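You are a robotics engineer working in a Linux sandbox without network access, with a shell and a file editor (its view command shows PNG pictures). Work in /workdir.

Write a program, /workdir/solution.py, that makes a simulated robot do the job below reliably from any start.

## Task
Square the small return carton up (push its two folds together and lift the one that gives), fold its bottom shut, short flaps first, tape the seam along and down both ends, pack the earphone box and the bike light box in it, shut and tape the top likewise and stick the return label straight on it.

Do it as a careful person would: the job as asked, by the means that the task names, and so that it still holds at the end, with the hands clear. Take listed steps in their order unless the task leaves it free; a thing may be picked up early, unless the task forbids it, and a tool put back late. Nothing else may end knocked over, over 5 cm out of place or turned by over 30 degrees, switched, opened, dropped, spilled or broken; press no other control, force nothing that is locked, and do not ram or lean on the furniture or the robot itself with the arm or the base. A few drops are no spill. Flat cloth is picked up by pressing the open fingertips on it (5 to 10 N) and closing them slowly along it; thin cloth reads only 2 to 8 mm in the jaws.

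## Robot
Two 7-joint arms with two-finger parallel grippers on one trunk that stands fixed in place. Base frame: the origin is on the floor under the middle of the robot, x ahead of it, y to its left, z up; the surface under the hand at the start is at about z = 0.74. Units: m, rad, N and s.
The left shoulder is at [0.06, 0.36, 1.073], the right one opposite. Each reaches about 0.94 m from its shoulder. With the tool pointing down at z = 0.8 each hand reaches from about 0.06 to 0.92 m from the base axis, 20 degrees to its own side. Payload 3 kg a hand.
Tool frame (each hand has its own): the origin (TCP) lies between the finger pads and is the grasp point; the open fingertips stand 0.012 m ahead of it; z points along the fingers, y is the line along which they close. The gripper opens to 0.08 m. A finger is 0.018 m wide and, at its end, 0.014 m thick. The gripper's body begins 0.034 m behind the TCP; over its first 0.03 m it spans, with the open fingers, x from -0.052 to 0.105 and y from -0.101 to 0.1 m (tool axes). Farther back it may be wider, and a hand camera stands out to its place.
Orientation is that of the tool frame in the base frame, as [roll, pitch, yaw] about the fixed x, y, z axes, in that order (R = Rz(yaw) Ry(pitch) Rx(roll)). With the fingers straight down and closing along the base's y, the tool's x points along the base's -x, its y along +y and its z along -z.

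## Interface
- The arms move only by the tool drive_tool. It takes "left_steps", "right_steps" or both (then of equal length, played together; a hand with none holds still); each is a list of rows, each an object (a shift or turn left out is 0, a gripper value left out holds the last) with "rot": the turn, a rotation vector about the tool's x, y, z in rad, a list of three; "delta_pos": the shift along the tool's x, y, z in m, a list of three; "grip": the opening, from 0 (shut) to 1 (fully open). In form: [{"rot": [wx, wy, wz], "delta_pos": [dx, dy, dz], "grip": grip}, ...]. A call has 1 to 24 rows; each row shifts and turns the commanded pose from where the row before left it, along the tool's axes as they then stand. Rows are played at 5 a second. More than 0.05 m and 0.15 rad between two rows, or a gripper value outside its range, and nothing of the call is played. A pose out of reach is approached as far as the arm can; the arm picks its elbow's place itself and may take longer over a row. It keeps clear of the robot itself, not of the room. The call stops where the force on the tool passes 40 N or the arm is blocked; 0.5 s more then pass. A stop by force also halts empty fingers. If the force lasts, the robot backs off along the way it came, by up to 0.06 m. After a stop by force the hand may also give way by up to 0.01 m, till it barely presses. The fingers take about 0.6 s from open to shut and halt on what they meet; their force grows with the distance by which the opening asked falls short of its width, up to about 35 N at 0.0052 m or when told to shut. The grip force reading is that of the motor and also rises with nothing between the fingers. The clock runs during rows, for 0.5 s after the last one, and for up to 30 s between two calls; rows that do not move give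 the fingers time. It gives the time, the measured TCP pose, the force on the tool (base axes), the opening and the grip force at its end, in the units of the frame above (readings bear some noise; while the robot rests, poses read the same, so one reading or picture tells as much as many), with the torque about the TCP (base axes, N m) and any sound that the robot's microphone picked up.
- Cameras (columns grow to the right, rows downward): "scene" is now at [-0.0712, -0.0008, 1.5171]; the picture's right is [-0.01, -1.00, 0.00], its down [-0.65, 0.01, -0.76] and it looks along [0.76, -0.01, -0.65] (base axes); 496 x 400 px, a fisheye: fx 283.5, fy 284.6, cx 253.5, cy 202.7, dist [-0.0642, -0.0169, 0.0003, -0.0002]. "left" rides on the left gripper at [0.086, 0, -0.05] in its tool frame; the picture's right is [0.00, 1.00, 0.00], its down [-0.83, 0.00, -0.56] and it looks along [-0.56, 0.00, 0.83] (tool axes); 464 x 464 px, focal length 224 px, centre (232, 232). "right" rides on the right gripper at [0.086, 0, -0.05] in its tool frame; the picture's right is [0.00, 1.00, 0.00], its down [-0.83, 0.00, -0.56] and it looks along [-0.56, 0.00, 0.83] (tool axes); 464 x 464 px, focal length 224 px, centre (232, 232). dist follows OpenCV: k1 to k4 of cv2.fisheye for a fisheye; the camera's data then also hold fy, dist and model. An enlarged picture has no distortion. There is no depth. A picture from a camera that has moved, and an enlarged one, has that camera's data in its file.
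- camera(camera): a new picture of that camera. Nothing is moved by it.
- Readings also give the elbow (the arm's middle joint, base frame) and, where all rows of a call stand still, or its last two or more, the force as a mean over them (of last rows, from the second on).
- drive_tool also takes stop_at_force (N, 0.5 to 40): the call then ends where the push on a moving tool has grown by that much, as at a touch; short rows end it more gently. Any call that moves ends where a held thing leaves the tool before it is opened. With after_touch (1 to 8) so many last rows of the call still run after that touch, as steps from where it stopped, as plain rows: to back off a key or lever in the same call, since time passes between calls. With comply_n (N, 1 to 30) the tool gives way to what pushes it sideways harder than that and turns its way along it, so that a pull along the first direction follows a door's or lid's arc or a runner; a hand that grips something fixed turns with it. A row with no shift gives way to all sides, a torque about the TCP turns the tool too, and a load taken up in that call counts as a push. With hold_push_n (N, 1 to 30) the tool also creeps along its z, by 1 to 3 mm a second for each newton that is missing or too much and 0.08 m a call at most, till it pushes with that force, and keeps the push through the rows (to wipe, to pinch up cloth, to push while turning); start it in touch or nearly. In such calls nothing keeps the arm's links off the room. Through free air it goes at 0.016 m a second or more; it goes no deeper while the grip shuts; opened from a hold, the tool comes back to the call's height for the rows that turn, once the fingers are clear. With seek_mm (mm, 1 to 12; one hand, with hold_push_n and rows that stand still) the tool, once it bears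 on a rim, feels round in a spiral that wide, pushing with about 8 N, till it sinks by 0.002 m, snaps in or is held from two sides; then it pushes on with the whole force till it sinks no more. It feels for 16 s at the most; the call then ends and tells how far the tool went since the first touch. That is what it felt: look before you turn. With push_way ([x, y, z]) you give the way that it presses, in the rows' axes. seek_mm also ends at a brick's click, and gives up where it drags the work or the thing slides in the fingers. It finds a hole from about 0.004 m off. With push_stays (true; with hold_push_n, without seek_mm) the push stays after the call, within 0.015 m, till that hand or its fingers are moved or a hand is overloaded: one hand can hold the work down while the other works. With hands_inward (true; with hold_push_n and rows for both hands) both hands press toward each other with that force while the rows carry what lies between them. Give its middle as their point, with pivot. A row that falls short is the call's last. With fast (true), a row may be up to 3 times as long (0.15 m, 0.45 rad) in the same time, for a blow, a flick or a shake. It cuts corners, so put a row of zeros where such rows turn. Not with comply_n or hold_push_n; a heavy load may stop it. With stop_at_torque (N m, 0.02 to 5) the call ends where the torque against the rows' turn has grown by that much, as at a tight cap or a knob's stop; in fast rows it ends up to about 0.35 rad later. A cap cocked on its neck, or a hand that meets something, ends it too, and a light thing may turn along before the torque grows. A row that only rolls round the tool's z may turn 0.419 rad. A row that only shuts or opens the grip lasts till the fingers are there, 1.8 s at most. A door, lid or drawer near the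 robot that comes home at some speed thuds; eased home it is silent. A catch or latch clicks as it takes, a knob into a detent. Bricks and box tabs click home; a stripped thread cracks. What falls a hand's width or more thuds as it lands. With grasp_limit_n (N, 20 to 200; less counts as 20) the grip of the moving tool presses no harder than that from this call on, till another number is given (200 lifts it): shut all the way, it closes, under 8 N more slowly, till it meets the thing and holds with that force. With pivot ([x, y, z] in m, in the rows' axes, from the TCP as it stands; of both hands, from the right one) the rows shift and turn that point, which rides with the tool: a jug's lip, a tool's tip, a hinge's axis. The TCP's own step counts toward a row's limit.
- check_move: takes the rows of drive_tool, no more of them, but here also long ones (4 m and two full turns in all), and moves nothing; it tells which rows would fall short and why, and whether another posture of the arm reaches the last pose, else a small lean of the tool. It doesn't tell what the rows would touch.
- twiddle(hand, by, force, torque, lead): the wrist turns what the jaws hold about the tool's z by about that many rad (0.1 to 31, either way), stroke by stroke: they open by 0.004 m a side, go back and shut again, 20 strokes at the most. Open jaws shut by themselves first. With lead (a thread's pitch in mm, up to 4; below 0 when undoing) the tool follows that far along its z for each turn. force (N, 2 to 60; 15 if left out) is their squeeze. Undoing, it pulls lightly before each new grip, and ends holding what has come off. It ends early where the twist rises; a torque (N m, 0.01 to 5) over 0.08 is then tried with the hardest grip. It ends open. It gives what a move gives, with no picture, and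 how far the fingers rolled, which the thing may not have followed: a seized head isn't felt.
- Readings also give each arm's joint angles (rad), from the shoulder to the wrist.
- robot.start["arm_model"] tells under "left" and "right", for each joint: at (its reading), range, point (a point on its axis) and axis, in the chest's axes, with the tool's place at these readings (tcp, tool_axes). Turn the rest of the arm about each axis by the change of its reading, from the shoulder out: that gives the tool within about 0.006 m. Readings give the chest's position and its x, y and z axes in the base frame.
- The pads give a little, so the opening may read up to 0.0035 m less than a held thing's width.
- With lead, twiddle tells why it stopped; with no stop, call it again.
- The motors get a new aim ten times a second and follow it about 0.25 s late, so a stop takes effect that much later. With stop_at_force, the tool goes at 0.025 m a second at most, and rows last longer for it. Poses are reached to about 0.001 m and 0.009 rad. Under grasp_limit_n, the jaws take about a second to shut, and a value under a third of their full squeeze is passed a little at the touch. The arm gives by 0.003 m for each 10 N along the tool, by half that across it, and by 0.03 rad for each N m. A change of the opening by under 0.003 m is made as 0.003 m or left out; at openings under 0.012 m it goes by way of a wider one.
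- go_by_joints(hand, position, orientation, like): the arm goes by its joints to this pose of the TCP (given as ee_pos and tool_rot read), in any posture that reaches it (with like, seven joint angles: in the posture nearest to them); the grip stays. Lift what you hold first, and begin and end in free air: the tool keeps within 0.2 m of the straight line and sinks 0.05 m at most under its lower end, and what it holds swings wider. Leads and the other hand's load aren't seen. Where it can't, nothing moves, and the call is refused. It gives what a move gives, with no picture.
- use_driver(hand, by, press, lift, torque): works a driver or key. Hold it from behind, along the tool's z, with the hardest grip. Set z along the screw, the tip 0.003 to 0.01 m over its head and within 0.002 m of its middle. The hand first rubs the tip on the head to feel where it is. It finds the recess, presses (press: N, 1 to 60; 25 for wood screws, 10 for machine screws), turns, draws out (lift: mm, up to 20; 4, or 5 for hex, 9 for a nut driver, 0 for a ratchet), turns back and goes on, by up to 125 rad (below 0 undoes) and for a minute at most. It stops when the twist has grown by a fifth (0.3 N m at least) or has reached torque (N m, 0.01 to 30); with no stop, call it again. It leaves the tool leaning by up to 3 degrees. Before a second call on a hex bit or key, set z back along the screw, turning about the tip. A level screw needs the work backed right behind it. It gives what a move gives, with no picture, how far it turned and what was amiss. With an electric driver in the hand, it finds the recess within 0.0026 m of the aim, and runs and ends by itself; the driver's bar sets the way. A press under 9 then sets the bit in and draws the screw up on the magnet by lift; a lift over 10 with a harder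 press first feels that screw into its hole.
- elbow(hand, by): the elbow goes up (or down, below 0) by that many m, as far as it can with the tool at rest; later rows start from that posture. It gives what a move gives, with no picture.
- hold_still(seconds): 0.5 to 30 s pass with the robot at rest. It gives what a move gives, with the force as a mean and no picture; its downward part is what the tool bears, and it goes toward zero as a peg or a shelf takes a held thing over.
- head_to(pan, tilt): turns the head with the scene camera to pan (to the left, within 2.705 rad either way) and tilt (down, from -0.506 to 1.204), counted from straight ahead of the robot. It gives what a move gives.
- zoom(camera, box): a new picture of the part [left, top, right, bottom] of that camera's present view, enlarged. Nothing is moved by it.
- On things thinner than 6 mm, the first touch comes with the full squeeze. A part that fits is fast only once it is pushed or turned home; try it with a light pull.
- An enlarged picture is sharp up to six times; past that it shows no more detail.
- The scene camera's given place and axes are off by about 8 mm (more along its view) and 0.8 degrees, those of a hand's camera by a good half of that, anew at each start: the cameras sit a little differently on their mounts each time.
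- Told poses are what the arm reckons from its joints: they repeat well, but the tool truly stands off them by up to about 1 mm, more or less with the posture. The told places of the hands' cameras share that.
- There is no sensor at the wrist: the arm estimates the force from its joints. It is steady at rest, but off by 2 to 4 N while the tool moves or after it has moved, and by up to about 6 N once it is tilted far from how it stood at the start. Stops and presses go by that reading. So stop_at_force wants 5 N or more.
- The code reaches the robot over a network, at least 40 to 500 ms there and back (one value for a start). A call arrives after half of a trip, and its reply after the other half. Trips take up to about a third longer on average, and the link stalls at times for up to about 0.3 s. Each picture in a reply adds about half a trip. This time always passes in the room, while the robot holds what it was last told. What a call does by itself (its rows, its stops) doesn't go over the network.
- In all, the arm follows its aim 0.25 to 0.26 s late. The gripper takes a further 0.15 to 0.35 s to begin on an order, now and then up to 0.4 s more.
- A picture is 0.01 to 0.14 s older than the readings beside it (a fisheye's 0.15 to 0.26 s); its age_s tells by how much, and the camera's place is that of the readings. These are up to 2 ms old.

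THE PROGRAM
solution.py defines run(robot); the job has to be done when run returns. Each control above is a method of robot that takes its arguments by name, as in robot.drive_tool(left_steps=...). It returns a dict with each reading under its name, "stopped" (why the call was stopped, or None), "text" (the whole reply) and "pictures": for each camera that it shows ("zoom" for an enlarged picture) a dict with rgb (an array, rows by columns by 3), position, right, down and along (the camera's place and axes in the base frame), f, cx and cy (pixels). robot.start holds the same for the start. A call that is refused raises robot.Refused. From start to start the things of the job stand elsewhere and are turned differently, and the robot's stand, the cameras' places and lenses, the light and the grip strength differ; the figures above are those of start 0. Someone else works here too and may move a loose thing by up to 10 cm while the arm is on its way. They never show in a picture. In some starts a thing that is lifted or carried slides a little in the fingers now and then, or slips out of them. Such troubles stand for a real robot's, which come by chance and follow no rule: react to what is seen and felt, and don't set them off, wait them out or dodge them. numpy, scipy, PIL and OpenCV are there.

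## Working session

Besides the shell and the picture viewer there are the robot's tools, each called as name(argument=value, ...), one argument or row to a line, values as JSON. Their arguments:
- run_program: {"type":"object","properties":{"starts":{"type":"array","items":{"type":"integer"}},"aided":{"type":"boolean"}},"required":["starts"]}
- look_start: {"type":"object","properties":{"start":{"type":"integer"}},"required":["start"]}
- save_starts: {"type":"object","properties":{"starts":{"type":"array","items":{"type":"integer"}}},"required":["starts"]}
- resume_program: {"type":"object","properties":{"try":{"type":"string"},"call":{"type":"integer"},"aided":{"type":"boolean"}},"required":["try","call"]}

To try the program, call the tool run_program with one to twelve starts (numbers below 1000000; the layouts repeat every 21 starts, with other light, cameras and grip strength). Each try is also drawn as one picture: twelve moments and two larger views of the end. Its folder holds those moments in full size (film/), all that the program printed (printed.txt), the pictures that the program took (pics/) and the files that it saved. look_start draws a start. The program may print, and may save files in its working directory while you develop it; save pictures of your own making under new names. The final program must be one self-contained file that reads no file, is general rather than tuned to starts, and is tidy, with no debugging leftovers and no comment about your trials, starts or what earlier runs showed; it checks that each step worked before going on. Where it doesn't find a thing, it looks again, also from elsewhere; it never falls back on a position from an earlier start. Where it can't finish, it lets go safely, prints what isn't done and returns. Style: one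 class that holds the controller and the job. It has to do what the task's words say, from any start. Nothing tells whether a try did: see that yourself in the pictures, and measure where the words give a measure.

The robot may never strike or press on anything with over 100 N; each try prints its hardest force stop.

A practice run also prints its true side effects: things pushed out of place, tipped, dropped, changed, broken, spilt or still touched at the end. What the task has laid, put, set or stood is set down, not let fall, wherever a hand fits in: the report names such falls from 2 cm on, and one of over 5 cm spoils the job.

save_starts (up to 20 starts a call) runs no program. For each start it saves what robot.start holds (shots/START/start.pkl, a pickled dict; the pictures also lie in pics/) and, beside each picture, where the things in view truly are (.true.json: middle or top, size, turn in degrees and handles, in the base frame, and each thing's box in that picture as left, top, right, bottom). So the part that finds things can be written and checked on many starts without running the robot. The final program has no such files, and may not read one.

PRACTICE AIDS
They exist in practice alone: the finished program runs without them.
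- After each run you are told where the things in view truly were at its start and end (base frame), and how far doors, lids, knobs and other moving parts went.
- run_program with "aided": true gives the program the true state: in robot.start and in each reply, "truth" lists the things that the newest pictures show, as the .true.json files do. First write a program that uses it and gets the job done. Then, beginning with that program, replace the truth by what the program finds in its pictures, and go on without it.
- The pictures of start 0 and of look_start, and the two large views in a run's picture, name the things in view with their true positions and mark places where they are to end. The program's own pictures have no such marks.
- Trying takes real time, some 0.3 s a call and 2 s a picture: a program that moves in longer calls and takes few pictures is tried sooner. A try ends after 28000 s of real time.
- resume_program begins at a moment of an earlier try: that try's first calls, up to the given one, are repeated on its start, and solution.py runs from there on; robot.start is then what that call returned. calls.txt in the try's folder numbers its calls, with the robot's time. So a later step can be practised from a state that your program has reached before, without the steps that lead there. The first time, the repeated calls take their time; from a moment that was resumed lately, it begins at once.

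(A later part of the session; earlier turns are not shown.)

```bash
cd /workdir && sed -n 860,1300p job.py
```

```text
            self.both(*[hands(max(angle, first)) for angle in angles], rest=2)
        self.go('right', right(88, 0.001, -0.0065), step=0.002, rest=2)
        self.report('pinned')
        if self.lag('right')[2] < 0.003:
            raise Trouble('the fold has slipped from the fingers')
        self.go('left', left(85, 0.02, 0.002), step=0.003)
        self.go('left', left(85, 0.05, 0.03), left(85, 0.12, 0.2), self.parked('left'))
        self.go('right', *[right(angle, 0.002, np.interp(angle, [106, 126], [-0.0065, -0.003]))
                           for angle in range(90, 135, 4)], rest=2)
        self.report('overbent')
        self.wait(20)
        self.go('right', *[right(angle, 0.002, -0.002) for angle in range(128, 91, -4)])
        self.go('right', right(92, 0.002, 0.01), step=0.003)
        self.shift('right', vec(-0.02, -0.03, 0.1))
        self.carton = frame(x, tube, 0)

    def square_up(self):
        self.find_carton()
        for tries in range(10):
            in_place = self.stance == 'lying' or close(self.carton, self.squaring_place(), 0.02, 2.5)
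            self.attempt(self.push_folds_together if in_place else self.slide_flat)
            self.find_carton()
            if self.stance == 'lying' and self.shear > -1 - tries / 2:
                return
        raise Trouble('the carton does not stay square')

    def lift_tube(self):
        """Takes the lying tube by its upper flap, stands it bottom up and turns it to the work place."""
        start, goal = self.carton, self.work_place()
        half_height = FLAP + WALL / 2
        grasp = vec(0.019 - half_height, 0, HALF_W + CARD / 2)

        def held(place, pitch=0.0, lift=0.0, back=0.0):
            middle = vec(-back, 0, TABLE + half_height * sin(pitch) + (HALF_W + CARD) * cos(pitch) + lift)
            return place.pose(middle + ry(pitch) @ grasp, ry(pitch) @ down(-90) @ rx(90))

        self.go('right', (vec(0.5, -0.05, 1.08), down(200), 0.05))
        self.jump('right', held(start, lift=0.12, back=0.055), [1.32, 0.72, -0.35, 1.93, -1.95, 1.14, 1.19])
        self.go('right', held(start, back=0.055))
        self.go('right', held(start), step=0.015, rest=1)
        self.grip('right', 0.0, limit=30)
        self.report('pinched')
        if abs(self.opening('right') - CARD) > 0.0025:
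            raise Trouble('the flap is not between the fingers')
        stood, turned = frame(0.6, max(0.06, goal.y + 0.02), 0), frame(goal.x - 0.006, goal.y, goal.yaw - 90)
        path = [held(between(start, stood, pitch / 90), pitch, np.interp(pitch, [0, 10, 30, 90], [0, 0.01, 0.025, 0.02]))
                for pitch in range(0, 91, 10)]
        path += [held(between(stood, turned, share), 90, 0.02) for share in np.linspace(0.1, 1, 10)]
        self.carton = frame(stood.x, stood.y, 35)
        self.go('right', *path, step=0.02, turn=0.1, rest=1)
        self.go('right', held(turned, 90), step=0.005, rest=2)
        self.grip('right', 0.04)
        self.shift('right', up(0.06), step=0.02)
        self.carton, self.stance = goal, 'bottom up'

    def stand_bottom_up(self):
        for _ in range(4):
            self.attempt(self.lift_tube)
            self.find_carton(*sorted((('bottom up', OPEN), ('lying', OPEN)), key=lambda state: state[0] != self.stance))
            if self.stance == 'bottom up':
                return
        raise Trouble('the carton cannot be stood up')

    # ---------------------------------------------------------------- shifting the standing carton

    def tow(self):
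        """Takes the open carton by its right long flap and slides it to the work place."""
        start, goal, lean = self.carton, self.work_place(), rx(-self.flaps[1])

        def on_flap(place, lift=0.0, opening=None):
            return place.pose(vec(0, -HALF_W, self.rim) + lean @ vec(0, -CARD / 2, FLAP - 0.016 + lift), lean @ down(180), opening)

        self.go('right', on_flap(start, 0.08, 0.05))
        self.go('right', on_flap(start), step=0.015, rest=1)
        self.grip('right', 0.0, limit=30)
        self.report('towing')
        if abs(self.opening('right') - CARD) > 0.0025:
            raise Trouble('the flap is not between the fingers')
        self.go('right', *[on_flap(between(start, goal, share)) for share in np.linspace(0.1, 1, 10)], step=0.012, turn=0.08, rest=2)
        self.carton = goal
        self.grip('right', 0.04)
        self.go('right', on_flap(goal, 0.06), step=0.02)

    def push_round(self, angle):
        """Pushes the carton at opposite corners, so that it turns clockwise on the spot."""
        start = self.carton
        faces = [(side * spot, side * outward) for side in (1, -1)
                 for spot, outward in ((vec(-HALF_L - CARD, 0.05, 0), vec(-1, 0, 0)), (vec(-0.05, -HALF_W - CARD, 0), vec(0, -1, 0)))]
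        spot, outward = max(faces, key=lambda face: (rz(start.yaw - angle / 2) @ face[0])[1] / np.linalg.norm(face[0]))

        def hands(turn, gap, lift=0.0):
            place = frame(start.x, start.y, start.yaw - turn, self.rim - 0.012 + lift)
            finger = abs(place.axes @ outward) @ vec(0.013, 0.009, 0)
            return {hand: (place.point(side * (spot + outward * (finger + gap))), down(90 * side, -10), 0.0)
                    for hand, side in SIDE.items()}

        self.both(hands(0, 0.012, 0.07))
        self.both(hands(0, 0.012), step=0.02)
        self.carton = frame(start.x, start.y, start.yaw - angle / 2)
        self.both(*[hands(turn, 0) for turn in np.linspace(0, angle, 19)], step=0.008, rest=1)
        self.both(hands(angle, 0.012), hands(angle, 0.012, 0.07), step=0.015)
        self.carton = frame(start.x, start.y, start.yaw - angle)

    def slide_carton(self, goal):
        """Takes the standing carton between the open fingers of both hands and slides it sideways, in line with a place."""
        start = self.carton
        goal = frame(*goal.point(goal.local(start.origin) * vec(1, 0, 0))[:2], goal.yaw)

        def hands(place, gap, lift=0.0):
            return {hand: place.pose(vec(0, SIDE[hand] * (HALF_W + CARD + 0.011 + gap), self.rim - 0.012 + lift),
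                                     down(90 * SIDE[hand], -10), 0.08) for hand in HANDS}

        self.both(hands(start, 0.015, 0.1))
        self.both(hands(start, 0.015), step=0.02)
        self.both(hands(start, -0.003), step=0.004, rest=1)
        self.report('between the hands')
        self.both(*[hands(between(start, goal, share), -0.003) for share in np.linspace(0.2, 1, 5)], step=0.008, turn=0.05, rest=1)
        self.both(hands(goal, 0.015), step=0.005)
        self.both(hands(goal, 0.015, 0.1), step=0.025)
        self.carton = goal

    def hold_flaps_down(self, x):
        """The open left hand presses both long flaps shut at a point along the seam."""
        self.go('left', self.at(x, 0, 0.08, down(180), 0.08))
        self.go('left', self.at(x, 0, 0.05, down(180)), self.at(x, 0, TIP - 0.005, down(180)), step=0.008)

    def drag_carton(self, distance):
        """Presses on the standing carton and slides it along its seam."""
        self.hold_flaps_down(0)
        way = self.carton.axes[:, 0] * distance
        self.shift('left', way, step=0.006, rest=2)
        self.report('carton dragged')
        self.shift('left', up(0.07), step=0.015)
        self.carton = frame(*(self.carton.origin + way)[:2], self.carton.yaw)

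    def bring_to_work_place(self, distance=0.02, angle=4):
        """Turns and slides the standing carton till it is at the work place; a small rest is put up with."""
        goal = self.work_place()
        for tries in range(8):
            if close(self.carton, goal, distance + 0.002 * tries, angle + 0.5 * tries):
                return
            along, across, _ = -goal.local(self.carton.origin)
            turn = self.carton.yaw - goal.yaw
            if self.flaps in (OPEN, SPREAD):
                self.attempt(self.tow)
            elif turn > 25:
                self.attempt(self.push_round, min(turn, 92))
            elif along > 0.03 or abs(along) > abs(across) and abs(turn) < angle:
                self.attempt(self.drag_carton, along)
            else:
                self.attempt(self.slide_carton, goal)
            self.find_carton()
        raise Trouble('the carton cannot be brought to its place')

    def turn_round(self):
        """Makes the carton's ends change places."""
        self.bring_to_work_place(0.03, 10)
        self.carton = frame(self.carton.x, self.carton.y, self.carton.yaw + 180)
        self.front_is_left = not self.front_is_left
        self.taped = {{'near end': 'far end', 'far end': 'near end'}.get(part, part) for part in self.taped}
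        self.taped_spots = [spot * vec(-1, 1) for spot in self.taped_spots]
        self.bring_to_work_place()

    # ---------------------------------------------------------------- folding

    def fold_short_flaps(self):
        """Pinches both short flaps to true the carton, then pushes them in past level till their creases keep the fold."""
        def hands(out, tip, opening, twist=0.0):
            far_lean = -np.interp(out, [0.002, 0.024, 0.038], [15, 21, 25]) - np.interp(tip, [0.06, 0.09], [0, 8])
            return {hand: self.at(end * (HALF_L + out), y, tip + TIP - 0.004, down(twist - 90, lean), opening)
                    for hand, end, y, lean in (('left', -1, -0.002, 0), ('right', 1, 0.0076, far_lean))}

        self.both(hands(0.002, 0.12, 0.05))
        self.both(hands(0.002, 0.058, 0.05), step=0.02)
        self.both(hands(0.002, 0.058, 0.0, 1.0), rest=6, grasp_limit_n=200)
        self.report('trued')
        self.both(hands(0.002, 0.058, 0.012, 1.0), rest=3)
        self.both(hands(0.002, 0.092, 0.012), hands(0.036, 0.092, 0.012), hands(0.04, 0.048, 0.012), step=0.02)
        self.both(*[hands(0.04 - 0.014 * k, 0.048 - 0.016 * k, 0.012 + 0.068 * k) for k in np.linspace(0, 1, 12)], rest=2)
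        self.both(hands(0.026, 0.02, 0.08), hands(0.024, 0.0, 0.08), step=0.005, rest=2)
        self.both(hands(0.024, -0.012, 0.08), step=0.004, rest=2)
        self.wait(7)
        self.report('short flaps held')
        given = all(self.lag(hand)[2] < 0.009 for hand in HANDS)
        self.both(hands(0.024, 0.03, 0.08), step=0.012)
        self.both(hands(0.024, 0.12, 0.08))
        if not given:
            raise Trouble('a short flap has jammed')

    def fold_long_flaps(self):
        """The left hand holds the short flaps while the right turns one long flap in; then it sweeps the other."""
        def pinch(angle, x, lift=0.0):
            return self.at(*(vec(x, -HALF_W, lift) + rx(-angle) @ vec(0, -CARD / 2, 0.052)), rx(-angle) @ down(0, 90))

        def hold(tip):
            return self.at(0, -0.013, tip + 0.0145, down(-90, 25), 0.08)

        def sweep(angle, gap=0.0, lift=0.0):
            r = np.interp(angle, [0, 90], [0.056, 0.035])
            y = HALF_W - r * sin(angle) + (CARD + gap) * cos(angle) - 0.04
            y = max(y, HALF_W - FLAP * sin(angle) + CARD + gap - 0.04) if angle < 0 else y
            return self.at(-0.005, y, r * cos(angle) + (CARD + gap) * sin(angle) + TIP + lift, down(180), 0.08)

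        left_angle, right_angle = self.flaps[:2]
        short_flaps_loose = right_angle <= 0
        self.move(left=hold(0.12), right=(self.carton.point(vec(-0.1, -0.25, 1.08)), down(200), 0.05))
        self.jump('right', pinch(right_angle, -0.19, 0.06), [1.15, 0.33, -0.3, 2.33, -1.88, 1.31, -0.43])
        self.move(left=hold(0.03 if short_flaps_loose else 0.12), right=pinch(right_angle, -0.16), step=0.025)
        self.move(left=hold(-0.001 if short_flaps_loose else 0.12), right=pinch(right_angle, -0.098), step=0.01, rest=1)
        self.grip('right', 0.0, limit=200)
        self.report('holding')
        if abs(self.opening('right') - CARD) > 0.0025:
            raise Trouble('the long flap is not between the fingers')
        if short_flaps_loose:
            self.go('right', *[pinch(angle, -0.098) for angle in np.arange(right_angle, 46, 4)], rest=1)
            p, axes, _ = hold(0)
            self.go('left', (p - 0.03 * axes[:, 2],), step=0.01)
            self.shift('left', up(0.1))
        self.move(left=sweep(left_angle, 0.018, 0.07), right=pinch(65, -0.098))
        self.go('left', sweep(left_angle, 0.018), step=0.025)
        self.go('left', *[sweep(angle) for angle in np.arange(left_angle, 66, 5)], step=0.01, rest=1)
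        self.grip('right', 0.012)
        self.go('right', pinch(65, -0.17), step=0.015)
        self.go('left', sweep(80), sweep(90, -0.008), step=0.004, rest=2)
        self.report('straddled')
        self.shift('right', vec(-0.04, -0.12, 0.08))
        self.jump('right', (vec(0.52, -0.3, 1.05), down(180)), HOME['right'])
        self.wait(2)
        self.shift('left', up(0.05), step=0.012)

    def bend_flaps(self, action, goal, *partly):
        """Works on the flaps until they are seen to rest at the given angles."""
        for _ in range(3):
            before = self.flaps
            possible = (goal, before, *partly) if self.attempt(action) else (before, *partly)
            self.find_carton(*[(self.stance, flaps) for flaps in dict.fromkeys(possible)])
            if self.flaps == goal:
                return
        raise Trouble('the flaps do not stay as they are bent')

    def fold_shut(self):
        self.bring_to_work_place(0.016, 7)
        long_flap = self.flaps[0]
        self.bend_flaps(self.fold_short_flaps, (long_flap, long_flap, SHORT_FOLD, SHORT_FOLD))
        self.bend_flaps(self.fold_long_flaps, FOLDED, FOLDED, (long_flap, *FOLDED[1:]))

    # ---------------------------------------------------------------- the tape gun

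    def gun_crowding(self):
        """How far the gun's handle has to come to the left for the palm to clear the label feeder."""
        feeder = self.things['label'].point(block(np.linspace(-0.05, 0.093, 15), span(0.059), (0,)))
        feeder = self.things['tape gun'].local(feeder)
        beside = feeder[abs(feeder[:, 0] - GUN_GRIP[0]) < 0.04, 1]
        return max(0.0, beside.max(initial=-1.0) - GUN_GRIP[1] + 0.114)

    @staticmethod
    def on_handle(gun, height=0.0, opening=None):
        """The right hand's pose on the handle of a lying gun, or above it."""
        return gun.pose(GUN_GRIP + up(height), down(180), opening)

    def find_gun(self):
        """Hovers over the gun and gives its place."""
        def hover(gun):
            if self.rests['tape gun'] != 'flat' or not close(gun, self.gun_home, 0.06, 25):
                raise Trouble('the tape gun does not lie in its place')
            self.go('right', self.on_handle(gun, 0.09, 0.08), rest=2)

        self.park('right')
        return self.approach('tape gun', hover)

    def grip_gun(self):
        """Grips the gun's handle; where the feeder leaves the palm no room, the fingers first draw it aside."""
        gun = self.find_gun()
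        for _ in range(3):
            shift = min(self.gun_crowding(), 0.025)
            if shift < 0.007:
                break
            self.things['tape gun'] = frame(*gun.point(vec(0, shift, 0))[:2], gun.yaw)
            self.go('right', *[self.on_handle(self.things['tape gun'], height) for height in (0.04, 0)], step=0.015, rest=1)
            self.go('right', *[(*self.aim['right'], width) for width in np.linspace(0.08, 0.02, 13)], rest=3, grasp_limit_n=200)
            self.report('gun drawn aside')
            self.let_gun_go()
            gun = self.find_gun()
        self.go('right', self.on_handle(gun, 0.04, 0.05), self.on_handle(gun), step=0.015, rest=1)
        self.grip('right', 0.0, limit=200)
        self.gun_slide = np.zeros(2)
        self.report('gun gripped')
        if abs(self.opening('right') - HANDLE_WIDTH) > 0.004:
            raise Trouble('the tape gun is not in the hand')

    def let_gun_go(self):
        self.carried = None
        self.grip('right', 0.05)
        self.shift('right', up(0.09), step=0.03)

    def straighten_gun(self):
        self.grip_gun()
        self.go('right', self.on_handle(self.gun_home, 0.002), step=0.008, turn=0.06, rest=1)
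        self.let_gun_go()

    def measure_gun_slide(self):
        """Sees how far the handle has slid toward the fingertips and pivoted between the pads."""
        picture = self.picture('right')

        def shape(slide, pivot, along):
            return [picture.tcp + (handle_solid() @ down(180) @ ry(pivot).T + vec(along, 0, slide)) @ picture.tool.T]

        values, quality = fit([(picture, lambda rgb: np.clip(2.4 * tint(rgb, 'tape gun'), -0.3, 1.3), shape)],
                              (*self.gun_slide, -0.008), (0.005, 15, 0.01), (0.012, 0.008, 0.005, 0.003, 0.002), 0.004)
        if quality > 0.4:
            self.gun_slide = values[:2]
        self.report('gun slide %s %.2f' % (np.round(values * [1000, 1, 1000], 1), quality))

    def with_gun(self, p, axes, opening=None):
        """The hand's pose that puts the gun where a hand at the given pose would have it if it had not slid."""
        slide, pivot = self.gun_slide
        axes = axes @ ry(-pivot)
        return p - slide * axes[:, 2], axes, opening

    @staticmethod
    def gun_axes(turn):
        """The hand's axes some way through the turn of 120 degrees that takes the gun from lying to upright. The gun's
        weight stays behind its roller and toward its side plate, so that it would fall flat."""
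        spin, late = Rotation.from_matrix(GUN_UPRIGHT @ down(180).T).as_rotvec(degrees=True), max(0, turn - 50)
        return rz(-0.45 * late) @ turning(spin * turn / 120) @ down(180) @ rz(-0.42 * late)

    def gun_raising(self, gun):
        """Poses that turn a lying gun nearly upright while its head, too heavy for the grip, slides on the table."""
        head = gun.point(GUN_GRIP + down(180) @ ROLLER) * vec(1, 1, 0)
        poses = [self.on_handle(gun)[:2]]
        for turn, share in zip((2, 6, 12, 20, 30, 40, 50, 60, 70, 80, GUN_LEAN), (0, 0, 0.03, 0.15, 0.35, 0.55, 0.75, 0.9, 1, 1, 1)):
            axes = rz(gun.yaw * (1 - share)) @ self.gun_axes(turn)
            lean = np.hypot(*axes[:2, 2])
            height = max(-0.029 * axes[2, 2] + 0.006 * lean, -0.025 * axes[2, 2] + ROLLER_R * lean)
            poses.append((head + vec((0.78 - head[0]) * share, 0, TABLE + height + 0.001) - axes @ ROLLER, axes))
        return poses

    def take_gun(self):
        self.grip_gun()
        self.carried = SimpleNamespace(hand='right', set_down=self.lay_gun_down)
        self.go('right', *self.gun_raising(self.things['tape gun'])[1:], step=0.02, turn=0.1)
        self.shift('right', up(0.03), step=0.015, rest=2)
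        self.measure_gun_slide()
        if np.any(abs(self.gun_slide) > (0.009, 4.5)):
            raise Trouble('the tape gun has slid in the fingers')

    def lay_gun_down(self):
        """Lays the gun in its place, from the air or from wherever the hand is in raising it."""
        p, axes = self.gun_raising(self.gun_home)[-1]
        if self.aim['right'][0][2] > p[2] + 0.01:
            self.go('right', (p + up(0.03), axes), step=0.03, turn=0.12, rest=2)
            self.measure_gun_slide()
        poses = [self.with_gun(*pose) for pose in self.gun_raising(self.gun_home)]
        self.go('right', *[pose for pose in poses[:0:-1] if pose[0][2] < self.aim['right'][0][2] + 0.005], poses[0],
                step=0.02, turn=0.1, rest=1)
        self.report('gun back')
        self.let_gun_go()
        self.things['tape gun'] = self.gun_home

    def reach_over(self, pose, side):
        """Takes the right hand from its parking pose to where it stands off a pose along its fingers."""
        p, axes, opening = pose
        self.go('right', (vec(0.6, p[1], 1.08), down(90 + side / 2), opening), (p - 0.1 * axes[:, 2] + up(0.03), axes), slack=0.04)

    def draw_gun_by_head(self):
        """Takes a gun that stands on its roll by its raised head and draws it nearer."""
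        gun = self.things['tape gun']
        p, axes, _ = grip = gun.pose(RAISED_HEAD, down(0), 0.08)
        self.reach_over(grip, gun.yaw % 360)
        self.go('right', grip, step=0.01, rest=1, slack=0.02)
        self.grip('right', 0.0, limit=30)
        self.report('gun gripped by its head')
        self.go('right', (vec(0.69, max(p[1] - 0.1, self.gun_home.y), p[2]), axes), step=0.012, rest=1)
        self.grip('right', 0.08)
        self.shift('right', up(0.08))

    def topple_gun(self):
        """Tips a gun that stands on its roll onto its side plate with a rising push."""
        gun, (_, roll, _, plate) = self.things['tape gun'], gun_parts(self.rests['tape gun'])
        way, side = vec(0, np.sign(plate[0, 1] - roll[:, 1].mean()), 0), wrap(gun.yaw + 90, 180, 250)
        poses = [pressing('right', gun.point(roll.mean(0) + out * way + up(height)), side)
                 for out, height in ((-0.058, 0.008), (-0.042, 0.008), (-0.002, 0.054), (0.035, 0.054))]
        self.reach_over(poses[0], side)
        self.go('right', *poses, step=0.008, slack=0.04)
        self.shift('right', -0.08 * poses[-1][1][:, 2], slack=0.04)

    def drag_gun(self, goal):
        """Presses on the roll of the lying gun and slides it to a place; its handle swings round away from the feeder."""
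        gun, rest = self.things['tape gun'], self.rests['tape gun']
        roll, turn = gun_parts(rest)[1], wrap(goal.yaw - gun.yaw, 360, 130 if rest == 'flat' else -60)
        (x, y, _), (goal_x, goal_y, _) = gun.point(roll.mean(0)), goal.point(roll.mean(0))
        side = bearing('right', x, y) + (360 if turn < 25 or stretch('right', x, y) > 0.85 else 180)
        off_middle = np.interp(stretch('right', x, y), [0.89, 0.918, 0.938, 1.0], [0, 0.028, 0.028, 0.09])
        if off_middle > 0.055:
            raise Trouble('the tape gun lies out of reach')
        start, end = frame(x - off_middle, y, side), frame(goal_x, goal_y, min(side + turn, 392))

        def on_roll(place, height):
            lean = np.clip((stretch('right', place.x, place.y) - 0.76) / 0.0026, 0, 68)
            axes = down(place.yaw, lean * cos(place.yaw - bearing('right', place.x, place.y)))
            tip = place.point(up(roll[:, 2].max() + height + np.interp(lean, [0, 35, 68], [0, 0.004, -0.005])))
            return tip - TIP * axes[:, 2], axes, np.interp(off_middle, [0.028, 0.04], [0.055, 0.012])

        self.reach_over(on_roll(start, 0.025), side)
        self.go('right', on_roll(start, 0.025), step=0.02, slack=0.04)
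        self.go('right', on_roll(start, -0.006), step=0.005, rest=2, slack=0.04)
        self.report('gun pressed')
        self.go('right', *[on_roll(between(start, end, share), -0.006) for share in np.linspace(0.1, 1, 10)], step=0.012, turn=0.08)
        self.report('gun drawn')
        self.shift('right', up(0.04) - 0.06 * self.aim['right'][1][:, 2], step=0.02, slack=0.04)

    def turn_gun_over(self):
        """Takes an upturned gun by the end of its handle, lets it hang and lays it down on its other side."""
        gun, head = self.things['tape gun'], frame(0.84, self.gun_home.y + 0.025, 0)

        def on_end(height):
            return gun.pose(UPTURNED_GRIP + up(height), down(180), 0.06)

        def over_head(angle, lift=0.0):
            tilt = np.interp(angle, [10, 35, 90], [-35, -60, 0])
            return head.pose(vec(-0.28 * sin(angle), 0, TABLE + 0.029 + 0.265 * cos(angle) + lift), down(180, tilt))

        self.reach_over(on_end(0), 180)
        self.go('right', on_end(0), step=0.015, rest=1)
        self.grip('right', 0.0, limit=20)
        self.report('gun gripped by its end')
        if abs(self.opening('right') - HANDLE_WIDTH) > 0.004:
            raise Trouble('the tape gun is not in the hand')
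        self.go('right', (vec(0.72, head.y, TABLE + 0.31), down(180)), over_head(10, 0.02), step=0.02, turn=0.1)
        self.report('gun hangs')
        self.go('right', *[over_head(angle) for angle in range(10, 91, 10)], step=0.02, turn=0.1, rest=1)
        self.report('gun turned over')
        self.let_gun_go()

    def tidy_gun(self):
        """Sees to it that the gun lies in its place, also after a fall, and tells whether it does."""
        home, work = self.gun_home, self.work_place()
        for tries_left in range(12, -1, -1):
            seen = self.attempt(self.search, 'tape gun')
            gun, rest = self.things['tape gun'], self.rests['tape gun']
            if seen and rest == 'flat' and close(gun, home, 0.02, 8):
```

```bash
cd /workdir && sed -n 1300,1740p job.py
```

```text
            if seen and rest == 'flat' and close(gun, home, 0.02, 8):
                return True
            room = np.clip(gun.y + 0.22, work.y + 0.13, 0.23)
            lane = frame(0.73 if rest == 'flat' else 0.68, home.y + 0.03, 0)
            if not tries_left:
                break
            elif seen and rest == 'flat' and close(gun, home, 0.05, 20) and abs(home.local(gun.point(GUN_GRIP))[1]) < 0.03:
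                self.attempt(self.straighten_gun)
            elif self.carton.y < room - 0.03:
                self.attempt(self.slide_carton, frame(*work.point(vec(0, room - work.y, 0))[:2], work.yaw))
            elif not seen:
                break
            elif rest == 'flat':
                self.attempt(self.drag_gun, home if abs(gun.yaw - home.yaw) < 25 or close(gun, lane, 0.02, 360) else lane)
            elif rest == 'on its rim' and stretch('right', gun.x, gun.y) > 0.85 and abs(gun.yaw) > 75:
                self.attempt(self.draw_gun_by_head)
            elif rest != 'on its back':
                self.attempt(self.topple_gun)
            elif close(gun, lane, 0.035, 20):
                self.attempt(self.turn_gun_over)
            else:
                self.attempt(self.drag_gun, lane)
            self.find_carton()
        print('The tape gun is not back in its place.')
        return False

    # ---------------------------------------------------------------- taping

    def roller(self, x, z, slant, y=0.0):
        """The right hand's pose with the gun's roller over the seam; slant leans the handle toward the robot."""
        axes = ry(-slant) @ GUN_UPRIGHT
        return self.with_gun(*self.at(*(vec(x, y, z) - axes @ ROLLER), axes))

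    def steadying(self, x, y, z, lean):
        """The open left hand leaning out beside the carton, with its upper fingertip over a point of the top."""
        axes = down(180) @ rx(lean)
        return self.at(*(vec(x, y, CARD + z) - axes @ vec(0, -0.04, TIP)), axes, 0.08)

    def steady_carton(self):
        self.go('left', self.steadying(0.03, 0.14, 0.05, 50), self.steadying(0.03, 0.056, 0.015, 50), step=0.03)
        self.go('left', self.steadying(0.03, 0.056, -0.009, 50), step=0.005, rest=2)

    def load(self):
        """The force on the gun in the carton's axes, and its torque about the fingers."""
        return np.append(self.force('right') @ self.carton.axes, self.now['right_torque'] @ self.axes('right')[:, 2])

    def roll(self, stops, inward, push, depth, tries):
        """Rolls along one face through stops (x, z, slant), keeping up a push. Where no tape is heard to run onto bare
        card, it goes back and presses harder. Gives the depth that the push needed, or None if the tape did not take."""
        across = inward[0] < 0
        give = 0.0017 if across else 0.0005

        def pose(stop, deep):
            return self.roller(*(vec(*stop[:2]) + deep * inward), stop[2])

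        def missing():
            load = self.load() - self.idle_load
            return push - (load[3] / ROLLER[0] if across else -load[[0, 2]] @ inward)

        for _ in range(3 if across else 8):
            self.go('right', pose(stops[0], depth), step=0.004, rest=3)
            self.report('press %.4f %.1f' % (depth, push - missing()))
            if missing() < 0.15 * push:
                break
            depth += min(0.8 * give * missing(), 0.004)
        for start, end in zip(stops, stops[1:]):
            middle = (vec(*start[:2]) + end[:2]) / 2
            for attempt in range(tries):
                if attempt:
                    self.go('right', pose(end, depth - 0.012), pose(start, depth - 0.012), step=0.006)
                    depth += 0.002
                    self.go('right', pose(start, depth), step=0.004, rest=1)
                self.heard = ''
                self.go('right', pose(end, depth), step=0.005, turn=0.05, rest=3)
                self.report('roll %s %.4f %.1f %s' % (np.round(end, 3), depth, push - missing(), self.heard))
                if 'rip' in self.heard or any(np.linalg.norm(middle - spot) < 0.02 for spot in self.taped_spots):
                    self.taped_spots.append(middle)
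                    depth += np.clip(0.5 * give * missing(), -0.002, 0.002)
                    break
            else:
                return None
        return depth

    def tape_far_end(self, first):
        """Tapes up the far end and round its edge, and tells whether the tape took."""
        wall, top = HALF_L + CARD + ROLLER_R, CARD + ROLLER_R
        self.go('right', self.roller(wall + 0.012, -TAIL, 6), step=0.02)
        depth = self.roll([(wall, z, 6) for z in (-TAIL, -0.033, -0.009)], vec(-1, 0), 5.6, 0.008, 2)
        if depth is not None:
            self.go('right', *[self.roller(wall - ROLLER_R + (ROLLER_R - depth) * cos(angle), (top - 0.004) * sin(angle), 6)
                               for angle in range(0, 76, 15)], step=0.003)
        self.go('right', self.roller(wall + (0.004 if depth is None else -0.002), top + 0.005, 6),
                self.roller(first, top + 0.005, 0), step=0.006)
        return depth is not None

    def tape_along(self, stops, depth):
        depth = self.roll([(x, CARD + ROLLER_R, slant) for x, slant in stops], vec(0, -1), 8, depth, 5)
        if depth is None:
            raise Trouble('the tape does not take on the seam')
        return depth

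    def tape_near_end(self, depth):
        """Swings the gun round the near edge, tapes down that end and cuts the strip by tipping the gun."""
        self.go('right', *[self.roller(-HALF_L - 0.021 * sin(angle), 0.02 * cos(angle), 6 + angle * 98 / 90)
                           for angle in range(0, 91, 10)], self.roller(-HALF_L - 0.021, -0.009, 104), step=0.005, rest=3)
        self.idle_load = self.load()
        if self.roll([(-HALF_L - CARD - ROLLER_R, z, 104) for z in (-0.009, -0.033, -TAIL)], vec(1, 0), 6.5, depth, 3) is None:
            raise Trouble('the tape does not take on the near end')
        self.taped.add('near end')
        self.heard = ''
        away = [self.roller(np.interp(slant, [24, 35, 55, 80, 104], [-0.2, -0.17, -0.155, -0.145, -0.135]), -TAIL, slant)
                for slant in range(104, 23, -8)] + [self.roller(-0.2, 0.04, 18)]
        for first in range(0, len(away), 4):
            self.go('right', *away[first:first + 4], step=0.02, turn=0.1)
            self.raise_elbow()
        self.report('away ' + self.heard)

    def carrying(self, x, y, z):
        """The right hand's pose with the roller at a point by the carton and the gun leaning toward its flat side."""
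        return self.carton.point(vec(x, y, self.rim + z)) - self.gun_axes(GUN_LEAN) @ ROLLER, self.gun_axes(GUN_LEAN)

    def leave_carton(self):
        self.go('right', self.carrying(0.01, -0.17, 0.03), step=0.03, turn=0.12)
        self.raise_elbow()
        self.lay_gun_down()

    def break_off(self):
        """Lifts the gun clear in the middle of a strip and lays it down."""
        roller = self.carton.local(self.position('right') + self.axes('right') @ ROLLER)
        for _ in range(2):
            self.shift('right', up(self.rim + 0.1 - roller[2]) / 2, step=0.02, slack=1.0)
            self.raise_elbow()
        self.leave_carton()

    def lay_strip(self):
        """Lays one strip: up the far end if the grip is strong enough to press there, along the seam and down the
        near end. A seam that is taped already only gets the last part."""
        whole = 'seam' not in self.taped
        if whole:
            self.hold_flaps_down(-0.04)
        else:
            self.go('left', self.at(-0.02, 0.19, 0.14, down(180), 0.08))
            self.steady_carton()
        self.take_gun()
        first = HALF_L - 0.007 if whole else -0.02
        far_end = whole and 'far end' not in self.taped and self.now['right_finger_force'] > 28
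        start = (HALF_L + 0.04, -TAIL, 6) if far_end else (first, 0.03, -8)
        self.carried.set_down = self.break_off
        self.go('right', self.carrying(HALF_L + 0.06, -0.17, start[1]), self.roller(*start), step=0.03, turn=0.12, rest=3)
        self.idle_load = self.load()
        depth = 0.001
        if whole:
            far_end = far_end and self.tape_far_end(first)
            depth = self.tape_along([(first, 0), (0.08, -4), (0.055, -8)], depth)
            if far_end:
                self.taped.add('far end')
            self.shift('left', up(0.03), step=0.01)
            self.go('left', self.at(-0.04, 0.17, 0.06, down(180)), step=0.03)
            self.steady_carton()
        stops = np.linspace(min(first, 0.055), -HALF_L + 0.004, 6 if whole else 3)
        depth = self.tape_along([(x, np.interp(x, [-0.05, 0.055], [6, -8])) for x in stops], depth)
        self.taped.add('seam')
        self.tape_near_end(depth)
        self.leave_carton()

    def seam_shows_tape(self):
        """Whether the latest pictures show tape along the seam, at the height that it has in the present stance."""
        seam = self.carton.point(block(np.linspace(-0.1, 0.1, 11), span(0.012), (self.rim + CARD,)))
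        return max(share_like(picture, 'tape', seam) for picture in self.pictures) > 0.7

    def view_end(self, way):
        self.park('left')
        self.go('right', self.at(0, 0, 0.16, down(270), 0.08),
                self.at(way * (HALF_L + 0.045), 0, 0.07, down(270 + 90 * way, 25 * (way > 0))), rest=2, slack=1.0)

    def end_shows_tape(self, end):
        """Looks at one end of the carton and tells whether tape runs down its middle."""
        def wall(y):
            points = block((ENDS[end] * (HALF_L + CARD),), span(y), self.rim - np.linspace(0.01, 0.04, 6))
            return tint(colours(picture, self.carton.point(points)[None]), 'tape')

        self.attempt(self.view_end, ENDS[end])
        picture = self.picture('right')
        self.report('packed? %s %s' % (end, np.round(np.percentile(wall(0.008) - np.median(wall(0.052)), [0, 30, 100]), 1)))
        return np.mean(wall(0.008) - np.median(wall(0.052)) > 0.5) > 0.7

    def tape_seam(self):
        self.taped, self.taped_spots = set(), []
        for _ in range(8):
            if {'seam', 'near end'} <= self.taped:
                self.turn_round()
            self.bring_to_work_place()
            self.attempt(self.lay_strip)
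            self.find_carton((self.stance, SHUT), (self.stance, FOLDED))
            if not self.seam_shows_tape():
                self.taped.discard('seam')
            if 'seam' in self.taped:
                self.flaps = SHUT
                self.taped -= {end for end in ENDS if end in self.taped and not self.end_shows_tape(end)}
            self.report('taped %s' % sorted(self.taped))
            gun_in_place = self.tidy_gun()
            if len(self.taped) == 3:
                return
            if not gun_in_place:
                raise Trouble('the tape gun cannot be brought back to its place')
        raise Trouble('the tape does not hold')

    # ---------------------------------------------------------------- turning over and packing

    def flip(self):
        """Clamps the long walls between the fingertips of both hands and turns the carton end over end."""
        start, goal = self.carton, self.work_place()
        low, high, squeeze = TABLE + FLAP + WALL / 2, 0.925, -0.005

        def clamp(place, turn, middle, gap):
            slope = np.interp(turn, [0, 60, 120, 180], [12, 0, 0, -12])
            poses = {}
            for hand in HANDS:
                axes = down(90 * SIDE[hand], slope - 90)
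                tip = vec(0, SIDE[hand] * (HALF_W + CARD + gap + 0.009 * abs(sin(slope))), -0.016)
                poses[hand] = place.pose(up(middle) + ry(turn) @ (tip - TIP * axes[:, 2]), ry(turn) @ axes, 0.08)
            return poses

        self.both({hand: self.at(0, 0.2 * SIDE[hand], 0.12, down(90 * SIDE[hand], -25), 0.08) for hand in HANDS})
        self.both(clamp(start, 0, low + 0.13, 0.05), clamp(start, 0, low, 0.012))
        self.both(clamp(start, 0, low, squeeze), step=0.003, rest=2)
        self.report('clamped')
        if (self.lag('left') - self.lag('right')) @ start.axes[:, 1] < 0.005:
            raise Trouble('the carton is not between the hands')
        self.both(clamp(start, 0, low + 0.015, squeeze), clamp(goal, 0, high, squeeze), step=0.012, rest=2)
        for turns in (range(5, 91, 5), range(95, 181, 5)):
            self.both(*[clamp(goal, turn, high, squeeze) for turn in turns], rest=2)
        low = TABLE + CARD + WALL / 2
        self.both(clamp(goal, 180, low + 0.015, squeeze), step=0.015)
        self.both(clamp(goal, 180, low, squeeze), step=0.004, rest=2)
        self.report('set down')
        self.carton = goal
        self.both(clamp(goal, 180, low, 0.015), step=0.005)
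        self.both(clamp(goal, 180, low + 0.04, 0.03), clamp(goal, 180, 1.04, 0.1))
        for hand in HANDS:
            self.jump(hand, self.parked(hand), HOME[hand])

    def turn_upright(self):
        for _ in range(3):
            self.bring_to_work_place(0.02, 6)
            self.attempt(self.flip)
            self.find_carton()
            if not self.seam_shows_tape():
                self.stance, self.flaps = 'upright', OPEN
                self.find_carton()
                return
        raise Trouble('the carton cannot be turned upright')

    def spread_long_flaps(self):
        """Bends both long flaps outward so that a hand fits into the carton."""
        def hands(angle, gap=0.0, lift=0.0):
            poses = {}
            for hand in HANDS:
                axes = down(90 * SIDE[hand], -25)
                edge = vec(0, SIDE[hand] * (HALF_W + 0.058 * sin(angle) - gap), 0.058 * cos(angle) + lift)
                poses[hand] = self.at(*(edge - axes @ vec(0.009, 0, TIP)), axes, 0.05)
            return poses

        self.both(hands(0, 0.018, 0.08))
        self.both(hands(0, 0.018), step=0.02)
        self.both(*[hands(angle, np.interp(angle, [0, 25], [0.008, 0])) for angle in range(0, 56, 5)], rest=2)
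        self.wait(6)
        self.both(hands(15, 0.01), step=0.01)
        self.both(hands(15, 0.01, 0.08))

    def in_carton(self, height):
        """The left hand's pose over the middle of the carton, leaning so that its camera clears the rim."""
        return self.at(0, 0.001, height, down(90, PACKING_TILT))

    def put_box_in(self, name):
        """Takes a box and sets it down in the middle of the carton, on what lies there."""
        reach, height = self.take_box(name, PACKING_TILT)
        x, y, _ = self.aim['left'][0]
        self.go('left', (vec(0.32 + x / 2, y, 0.98), down(90, PACKING_TILT)), self.in_carton(0.14), step=0.03)
        self.go('left', self.in_carton(0.05), step=0.02, rest=2)
        self.go('left', self.in_carton(TABLE + CARD + sum(self.packed.values()) + reach + 0.005 - self.rim), step=0.008, rest=2)
        self.report('inside')
        self.carried = None
        self.grip('left', 0.075)
        self.go('left', self.in_carton(0.13), step=0.015)
        self.packed[name] = height

    def is_inside(self, name):
        self.go('left', self.in_carton(0.13), rest=2)
        floor = self.carton.point(block(np.arange(-0.1, 0.1, 0.005), np.arange(-0.07, 0.07, 0.005), (TABLE + 0.05,)))
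        share = share_like(self.picture('left'), name, floor, 0.3)
        self.report('packed %s %.3f' % (name, share))
        return share > 0.035

    def pack(self):
        self.bring_to_work_place(0.03, 7)
        self.bend_flaps(self.spread_long_flaps, SPREAD, SPREAD)
        for name in BOXES:
            for _ in range(6):
                self.set_aside(name, 0.25)
                self.attempt(self.put_box_in, name)
                inside = self.is_inside(name)
                self.find_carton()
                if inside:
                    self.packed.setdefault(name, BOXES[name][2])
                    break
                self.packed.pop(name, None)
            else:
                raise Trouble('the %s cannot be packed' % name)

    # ---------------------------------------------------------------- the label

    @staticmethod
    def scooping(label, x, z, opening):
        """The right hand leaning over a label, with the edge of its lower fingertip at a point along and above it."""
        axes = down(270) @ rx(90 - LABEL_PITCH)
        return label.pose(vec(x, 0, z) - axes @ vec(0, opening / 2, TIP), axes, opening)

    def holding_tab(self, label, angle, opening, lift=0.0):
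        """The grip on the raised tab while the rest of the label stands on its far end at an angle."""
        body = 2 * LABEL_HALF[0] - LABEL_TAB
        return self.scooping(label, LABEL_HALF[0] - body * cos(angle) - 0.01 * cos(LABEL_PITCH),
                             body * sin(angle) + 0.01 * sin(LABEL_PITCH) + lift, opening)

    def take_label(self):
        """Raises the tab that overhangs the feeder with one finger, pinches it and peels the label off."""
        wide = 0.06

        def hover(label):
            outward = bearing('right', label.x - 0.14, label.y)
            wrist = np.clip((label.yaw - outward) / 12, -1.2, 1.2)
            self.grip('right', wide)
            self.jump('right', self.scooping(label, -0.09, 0.06, wide),
                      [np.radians(outward), 0.5, 0.0, 2.1, wrist, 0.2, -1.57 - 1.4 * wrist])
            self.wait(0.5)

        def raising(angle, opening, back=0.0):
            edge = vec(LABEL_TAB - LABEL_HALF[0] - 0.028 * cos(angle) - back, 0.028 * sin(angle))
            return self.scooping(label, *(edge + 0.019 * vec(cos(LABEL_PITCH), -sin(LABEL_PITCH))), opening)

        label = self.approach('label', hover)
        self.go('right', self.scooping(label, -0.064, 0.005, wide), raising(-10, wide, 0.009), step=0.01)
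        self.go('right', raising(-10, wide), step=0.004, rest=1)
        self.go('right', *[raising(angle, wide) for angle in range(-5, LABEL_PITCH + 1, 5)], rest=1)
        self.go('right', *[raising(LABEL_PITCH, width) for width in np.linspace(wide, 0, 16)], rest=4, grasp_limit_n=200)
        self.report('label pinched')
        self.go('right', *[self.scooping(label, x, z, 0) for x, z in ((-0.035, 0.025), (-0.05, 0.06), (-0.08, 0.16))], step=0.01)
        self.report('label peeled')

    def label_place(self):
        return frame(*self.carton.point(vec(0, HALF_W / 2, 0))[:2], self.carton.yaw, self.rim + CARD)

    def stick_label(self):
        """Lays the label on the front flap, far end first; the left hand pins it while the right lets go."""
        def pin(y, z):
            return self.steadying(0.042, y, z, 54)

        self.take_label()
        place = self.label_place()
        self.jump('right', self.holding_tab(place, LABEL_PITCH + 5, 0, 0.06), [0.7, 0.5, 0.0, 1.9, -0.9, 0.55, 0.1])
        self.report('label over')
        self.go('right', self.holding_tab(place, LABEL_PITCH + 5, 0, 0.01), step=0.02)
        self.go('right', *[self.holding_tab(place, angle, 0) for angle in range(LABEL_PITCH + 5, -1, -5)], step=0.005, rest=2)
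        self.report('label laid')
        self.go('left', pin(0.17, 0.1), pin(0.12, 0.015))
        self.go('left', pin(0.063, 0.012), pin(0.063, -0.007), step=0.006, rest=2)
        self.report('label pinned')
        self.go('right', *[self.holding_tab(place, 0, width) for width in (0.012, 0.02)], rest=3)
        self.shift('right', place.axes @ vec(-0.035, 0, 0.003), step=0.004, rest=2)
        self.report('label left')
        self.shift('right', place.axes @ vec(-0.035, -0.03, 0.08), step=0.015)
        self.jump('right', self.parked('right'), HOME['right'])
        self.go('left', pin(0.07, 0.04), step=0.01)
        self.report('label free')

    def press_label(self, label):
        """Presses the label on with the fingertips, from its far end to its tab."""
        for x in (0.035, 0.005, -0.025, -0.04):
            self.go('left', label.pose(vec(x, 0, 0.035), down(180), 0.025))
            self.go('left', label.pose(vec(x, 0, TIP - 0.005), down(180)), step=0.006, rest=4)
            self.report('label pressed')
            self.go('left', label.pose(vec(x, 0, 0.035), down(180)), step=0.01)

    def see_label_on_carton(self):
        """The label's place on the front flap in the latest pictures, or None."""
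        place = self.label_place()
        shape = slab_shape(*LABEL_HALF, self.rim + CARD + 0.001)
        views = [(picture, likeness(picture, 'label'), shape) for picture in self.pictures]
        values, quality = fit(views, (place.x, place.y, place.yaw), (0.01, 0.01, 6), (0.02, 0.012, 0.008, 0.005, 0.004), 0.008)
        self.report('label seen %s %.1f %.2f' % (np.round(place.local(vec(*values[:2], 0))[:2] * 1000, 1), values[2] - place.yaw, quality))
        return frame(*values, place.origin[2]) if quality > 0.4 else None

    def label_carton(self):
        if not self.front_is_left:
            self.turn_round()
        for _ in range(3):
            self.bring_to_work_place(0.02, 7)
            self.search('label')
            self.attempt(self.stick_label)
            self.find_carton()
            label = self.see_label_on_carton()
            if label and self.attempt(self.press_label, label):
                self.find_carton()
                label = self.see_label_on_carton()
                if label and close(label, self.label_place(), 0.02, 8):
                    self.park(*HANDS)
                    return
                raise Trouble('the label does not sit straight')
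        raise Trouble('the label cannot be stuck on')

    # ---------------------------------------------------------------- the job

    def report(self, what):
        pass

    def steps(self):
        return [('find the things', self.survey), ('clear the work area', self.clear_work_area),
                ('square the carton', self.square_up), ('stand it bottom up', self.stand_bottom_up),
                ('fold the bottom', self.fold_shut), ('tape the bottom', self.tape_seam),
                ('turn it upright', self.turn_upright), ('pack the boxes', self.pack),
                ('fold the top', self.fold_shut), ('tape the top', self.tape_seam), ('stick the label on', self.label_carton)]

    def run(self):
        steps = self.steps()
        for done, (_, step) in enumerate(steps):
            try:
                step()
            except self.mishaps as mishap:
                self.let_go()
                print('Stopped:', mishap)
                print('Not done:', ', '.join(name for name, _ in steps[done:]))
                return
        print('The carton is packed, taped and labelled.')


def run(robot):
    Job(robot).run()
```

```bash
cd /workdir && cat kp.py | head -60; cat sm.sh; cat ends.py; ls runs | tail -8; ls runs/081_start14 | head -40
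```

```text
# offline access to pictures kept by dev runs
import sys; sys.path.insert(0,'/workdir')
from job import *
import pickle, glob, re, os
from PIL import Image
np.set_printoptions(precision=1,suppress=True,linewidth=200)
def kept(run):
    out={}
    for k in pickle.load(open(f'/workdir/runs/{run}/kept.pkl','rb')):
        out[k['call']]=SimpleNamespace(**k,file=f'/workdir/runs/{run}/k{k["call"]:04d}.png')
    return out
def ld(p): p.rgb=np.asarray(Image.open(p.file).convert('RGB'),np.float32); return p
def draw(p,solids,box=None,k=2):
    im=cv2.resize(p.rgb,None,fx=k,fy=k,interpolation=cv2.INTER_CUBIC); im=(255*(np.clip(im,0,255)/255.)**.7).astype(np.uint8)
    if solids:
        w,n,c=outline(p,solids,.003); uv=(project(p,w@np.vstack(solids))+.5)*k-.5
        for u,v in uv: cv2.circle(im,(int(round(u)),int(round(v))),0,(0,255,255),-1)
    return im if box is None else im[box[1]*k:box[3]*k,box[0]*k:box[2]*k]
def sheet(ims,cols,name='/workdir/tmp/a.png'):
    h=max(i.shape[0] for i in ims); w=max(i.shape[1] for i in ims); rows=-(-len(ims)//cols); W=np.zeros((rows*h,cols*w,3),np.uint8)
    for n,i in enumerate(ims): W[n//cols*h:n//cols*h+i.shape[0],n%cols*w:n%cols*w+i.shape[1]]=i[...,:3]
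    Image.fromarray(W).save(name)
def sees(run):
    for l in open(f'/workdir/runs/{run}/log.txt'):
        m=re.match(r'\[\d+ #(\d+)\] see ([a-z ]+) ([\d.-]+) ([\d.-]+)(?: \S+)?: \((\S+) (\S+) (\S+)\) d\[\s*(\S+)\s+(\S+?)\s*\] (\S+)',l)
        if m: g=m.groups(); yield int(g[0]),g[1],vec(float(g[4])+float(g[7])/1e3,float(g[5])+float(g[8])/1e3,float(g[6])+float(g[9]))
#!/bin/bash
for d in runs/$1_start*; do echo "== $d"; grep "=====\|MISHAP\|> [a-z_]*gun[a-z_]* \|> slide_c\|> drag\|> tow\|> push_r\|> lay_\|> put_\|> flip\|taped\|label seen\|thud" $d/log.txt | sed -E "s/ +#[0-9]+$//; s/ \(the readings.*one//; s/; the commanded.*one//; s/^ +//; s/> //; s/'//g; s/===== ([a-z0-9]+).*/|\1/; s/^\[[0-9]+ #[0-9]+\] //; s/stopped in row [0-9]+ //; s/, go, move//; s/the held thing left the tool/SLIP/; s/!! //; s/ +/ /g; s/ tilt.*//; s/taped \[far end, near end, seam\]:/TAPED/" | tr '\n' ';' ; echo; done
import sys; sys.path.insert(0,'/workdir')
from kp import *
ims=[]
for d in sorted(glob.glob(f'/workdir/runs/{sys.argv[1]}_start*')):
    for f in sorted(glob.glob(d+'/v*_end.png')):
        im=np.asarray(Image.open(f).convert('RGB'))[110:350,112:352]; im=(255*(im/max(np.percentile(im,99),1)).clip(0,1)**.7).astype(np.uint8).copy()
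        cv2.putText(im,d.split('start')[1],(3,15),0,.5,(255,255,0),1); ims.append(cv2.resize(im,(200,200),interpolation=cv2.INTER_AREA))
sheet(ims,8)
079_start3
079_start4
079_start9
080_start14
080_start19
080_start4
080_start6
081_start14
after_tape1.pkl
calls.txt
film
film.png
k0160.png
k0167.png
k0172.png
k0205.png
k0212.png
k0213.png
k0217.png
k0221.png
k0230.png
k0231.png
k0240.png
k0241.png
k0249.png
k0250.png
k0257.png
k0262.png
k0290.png
k0296.png
k0297.png
k0300.png
k0303.png
k0307.png
kept.pkl
log.txt
pics
printed.txt
solution.py
text.txt
```

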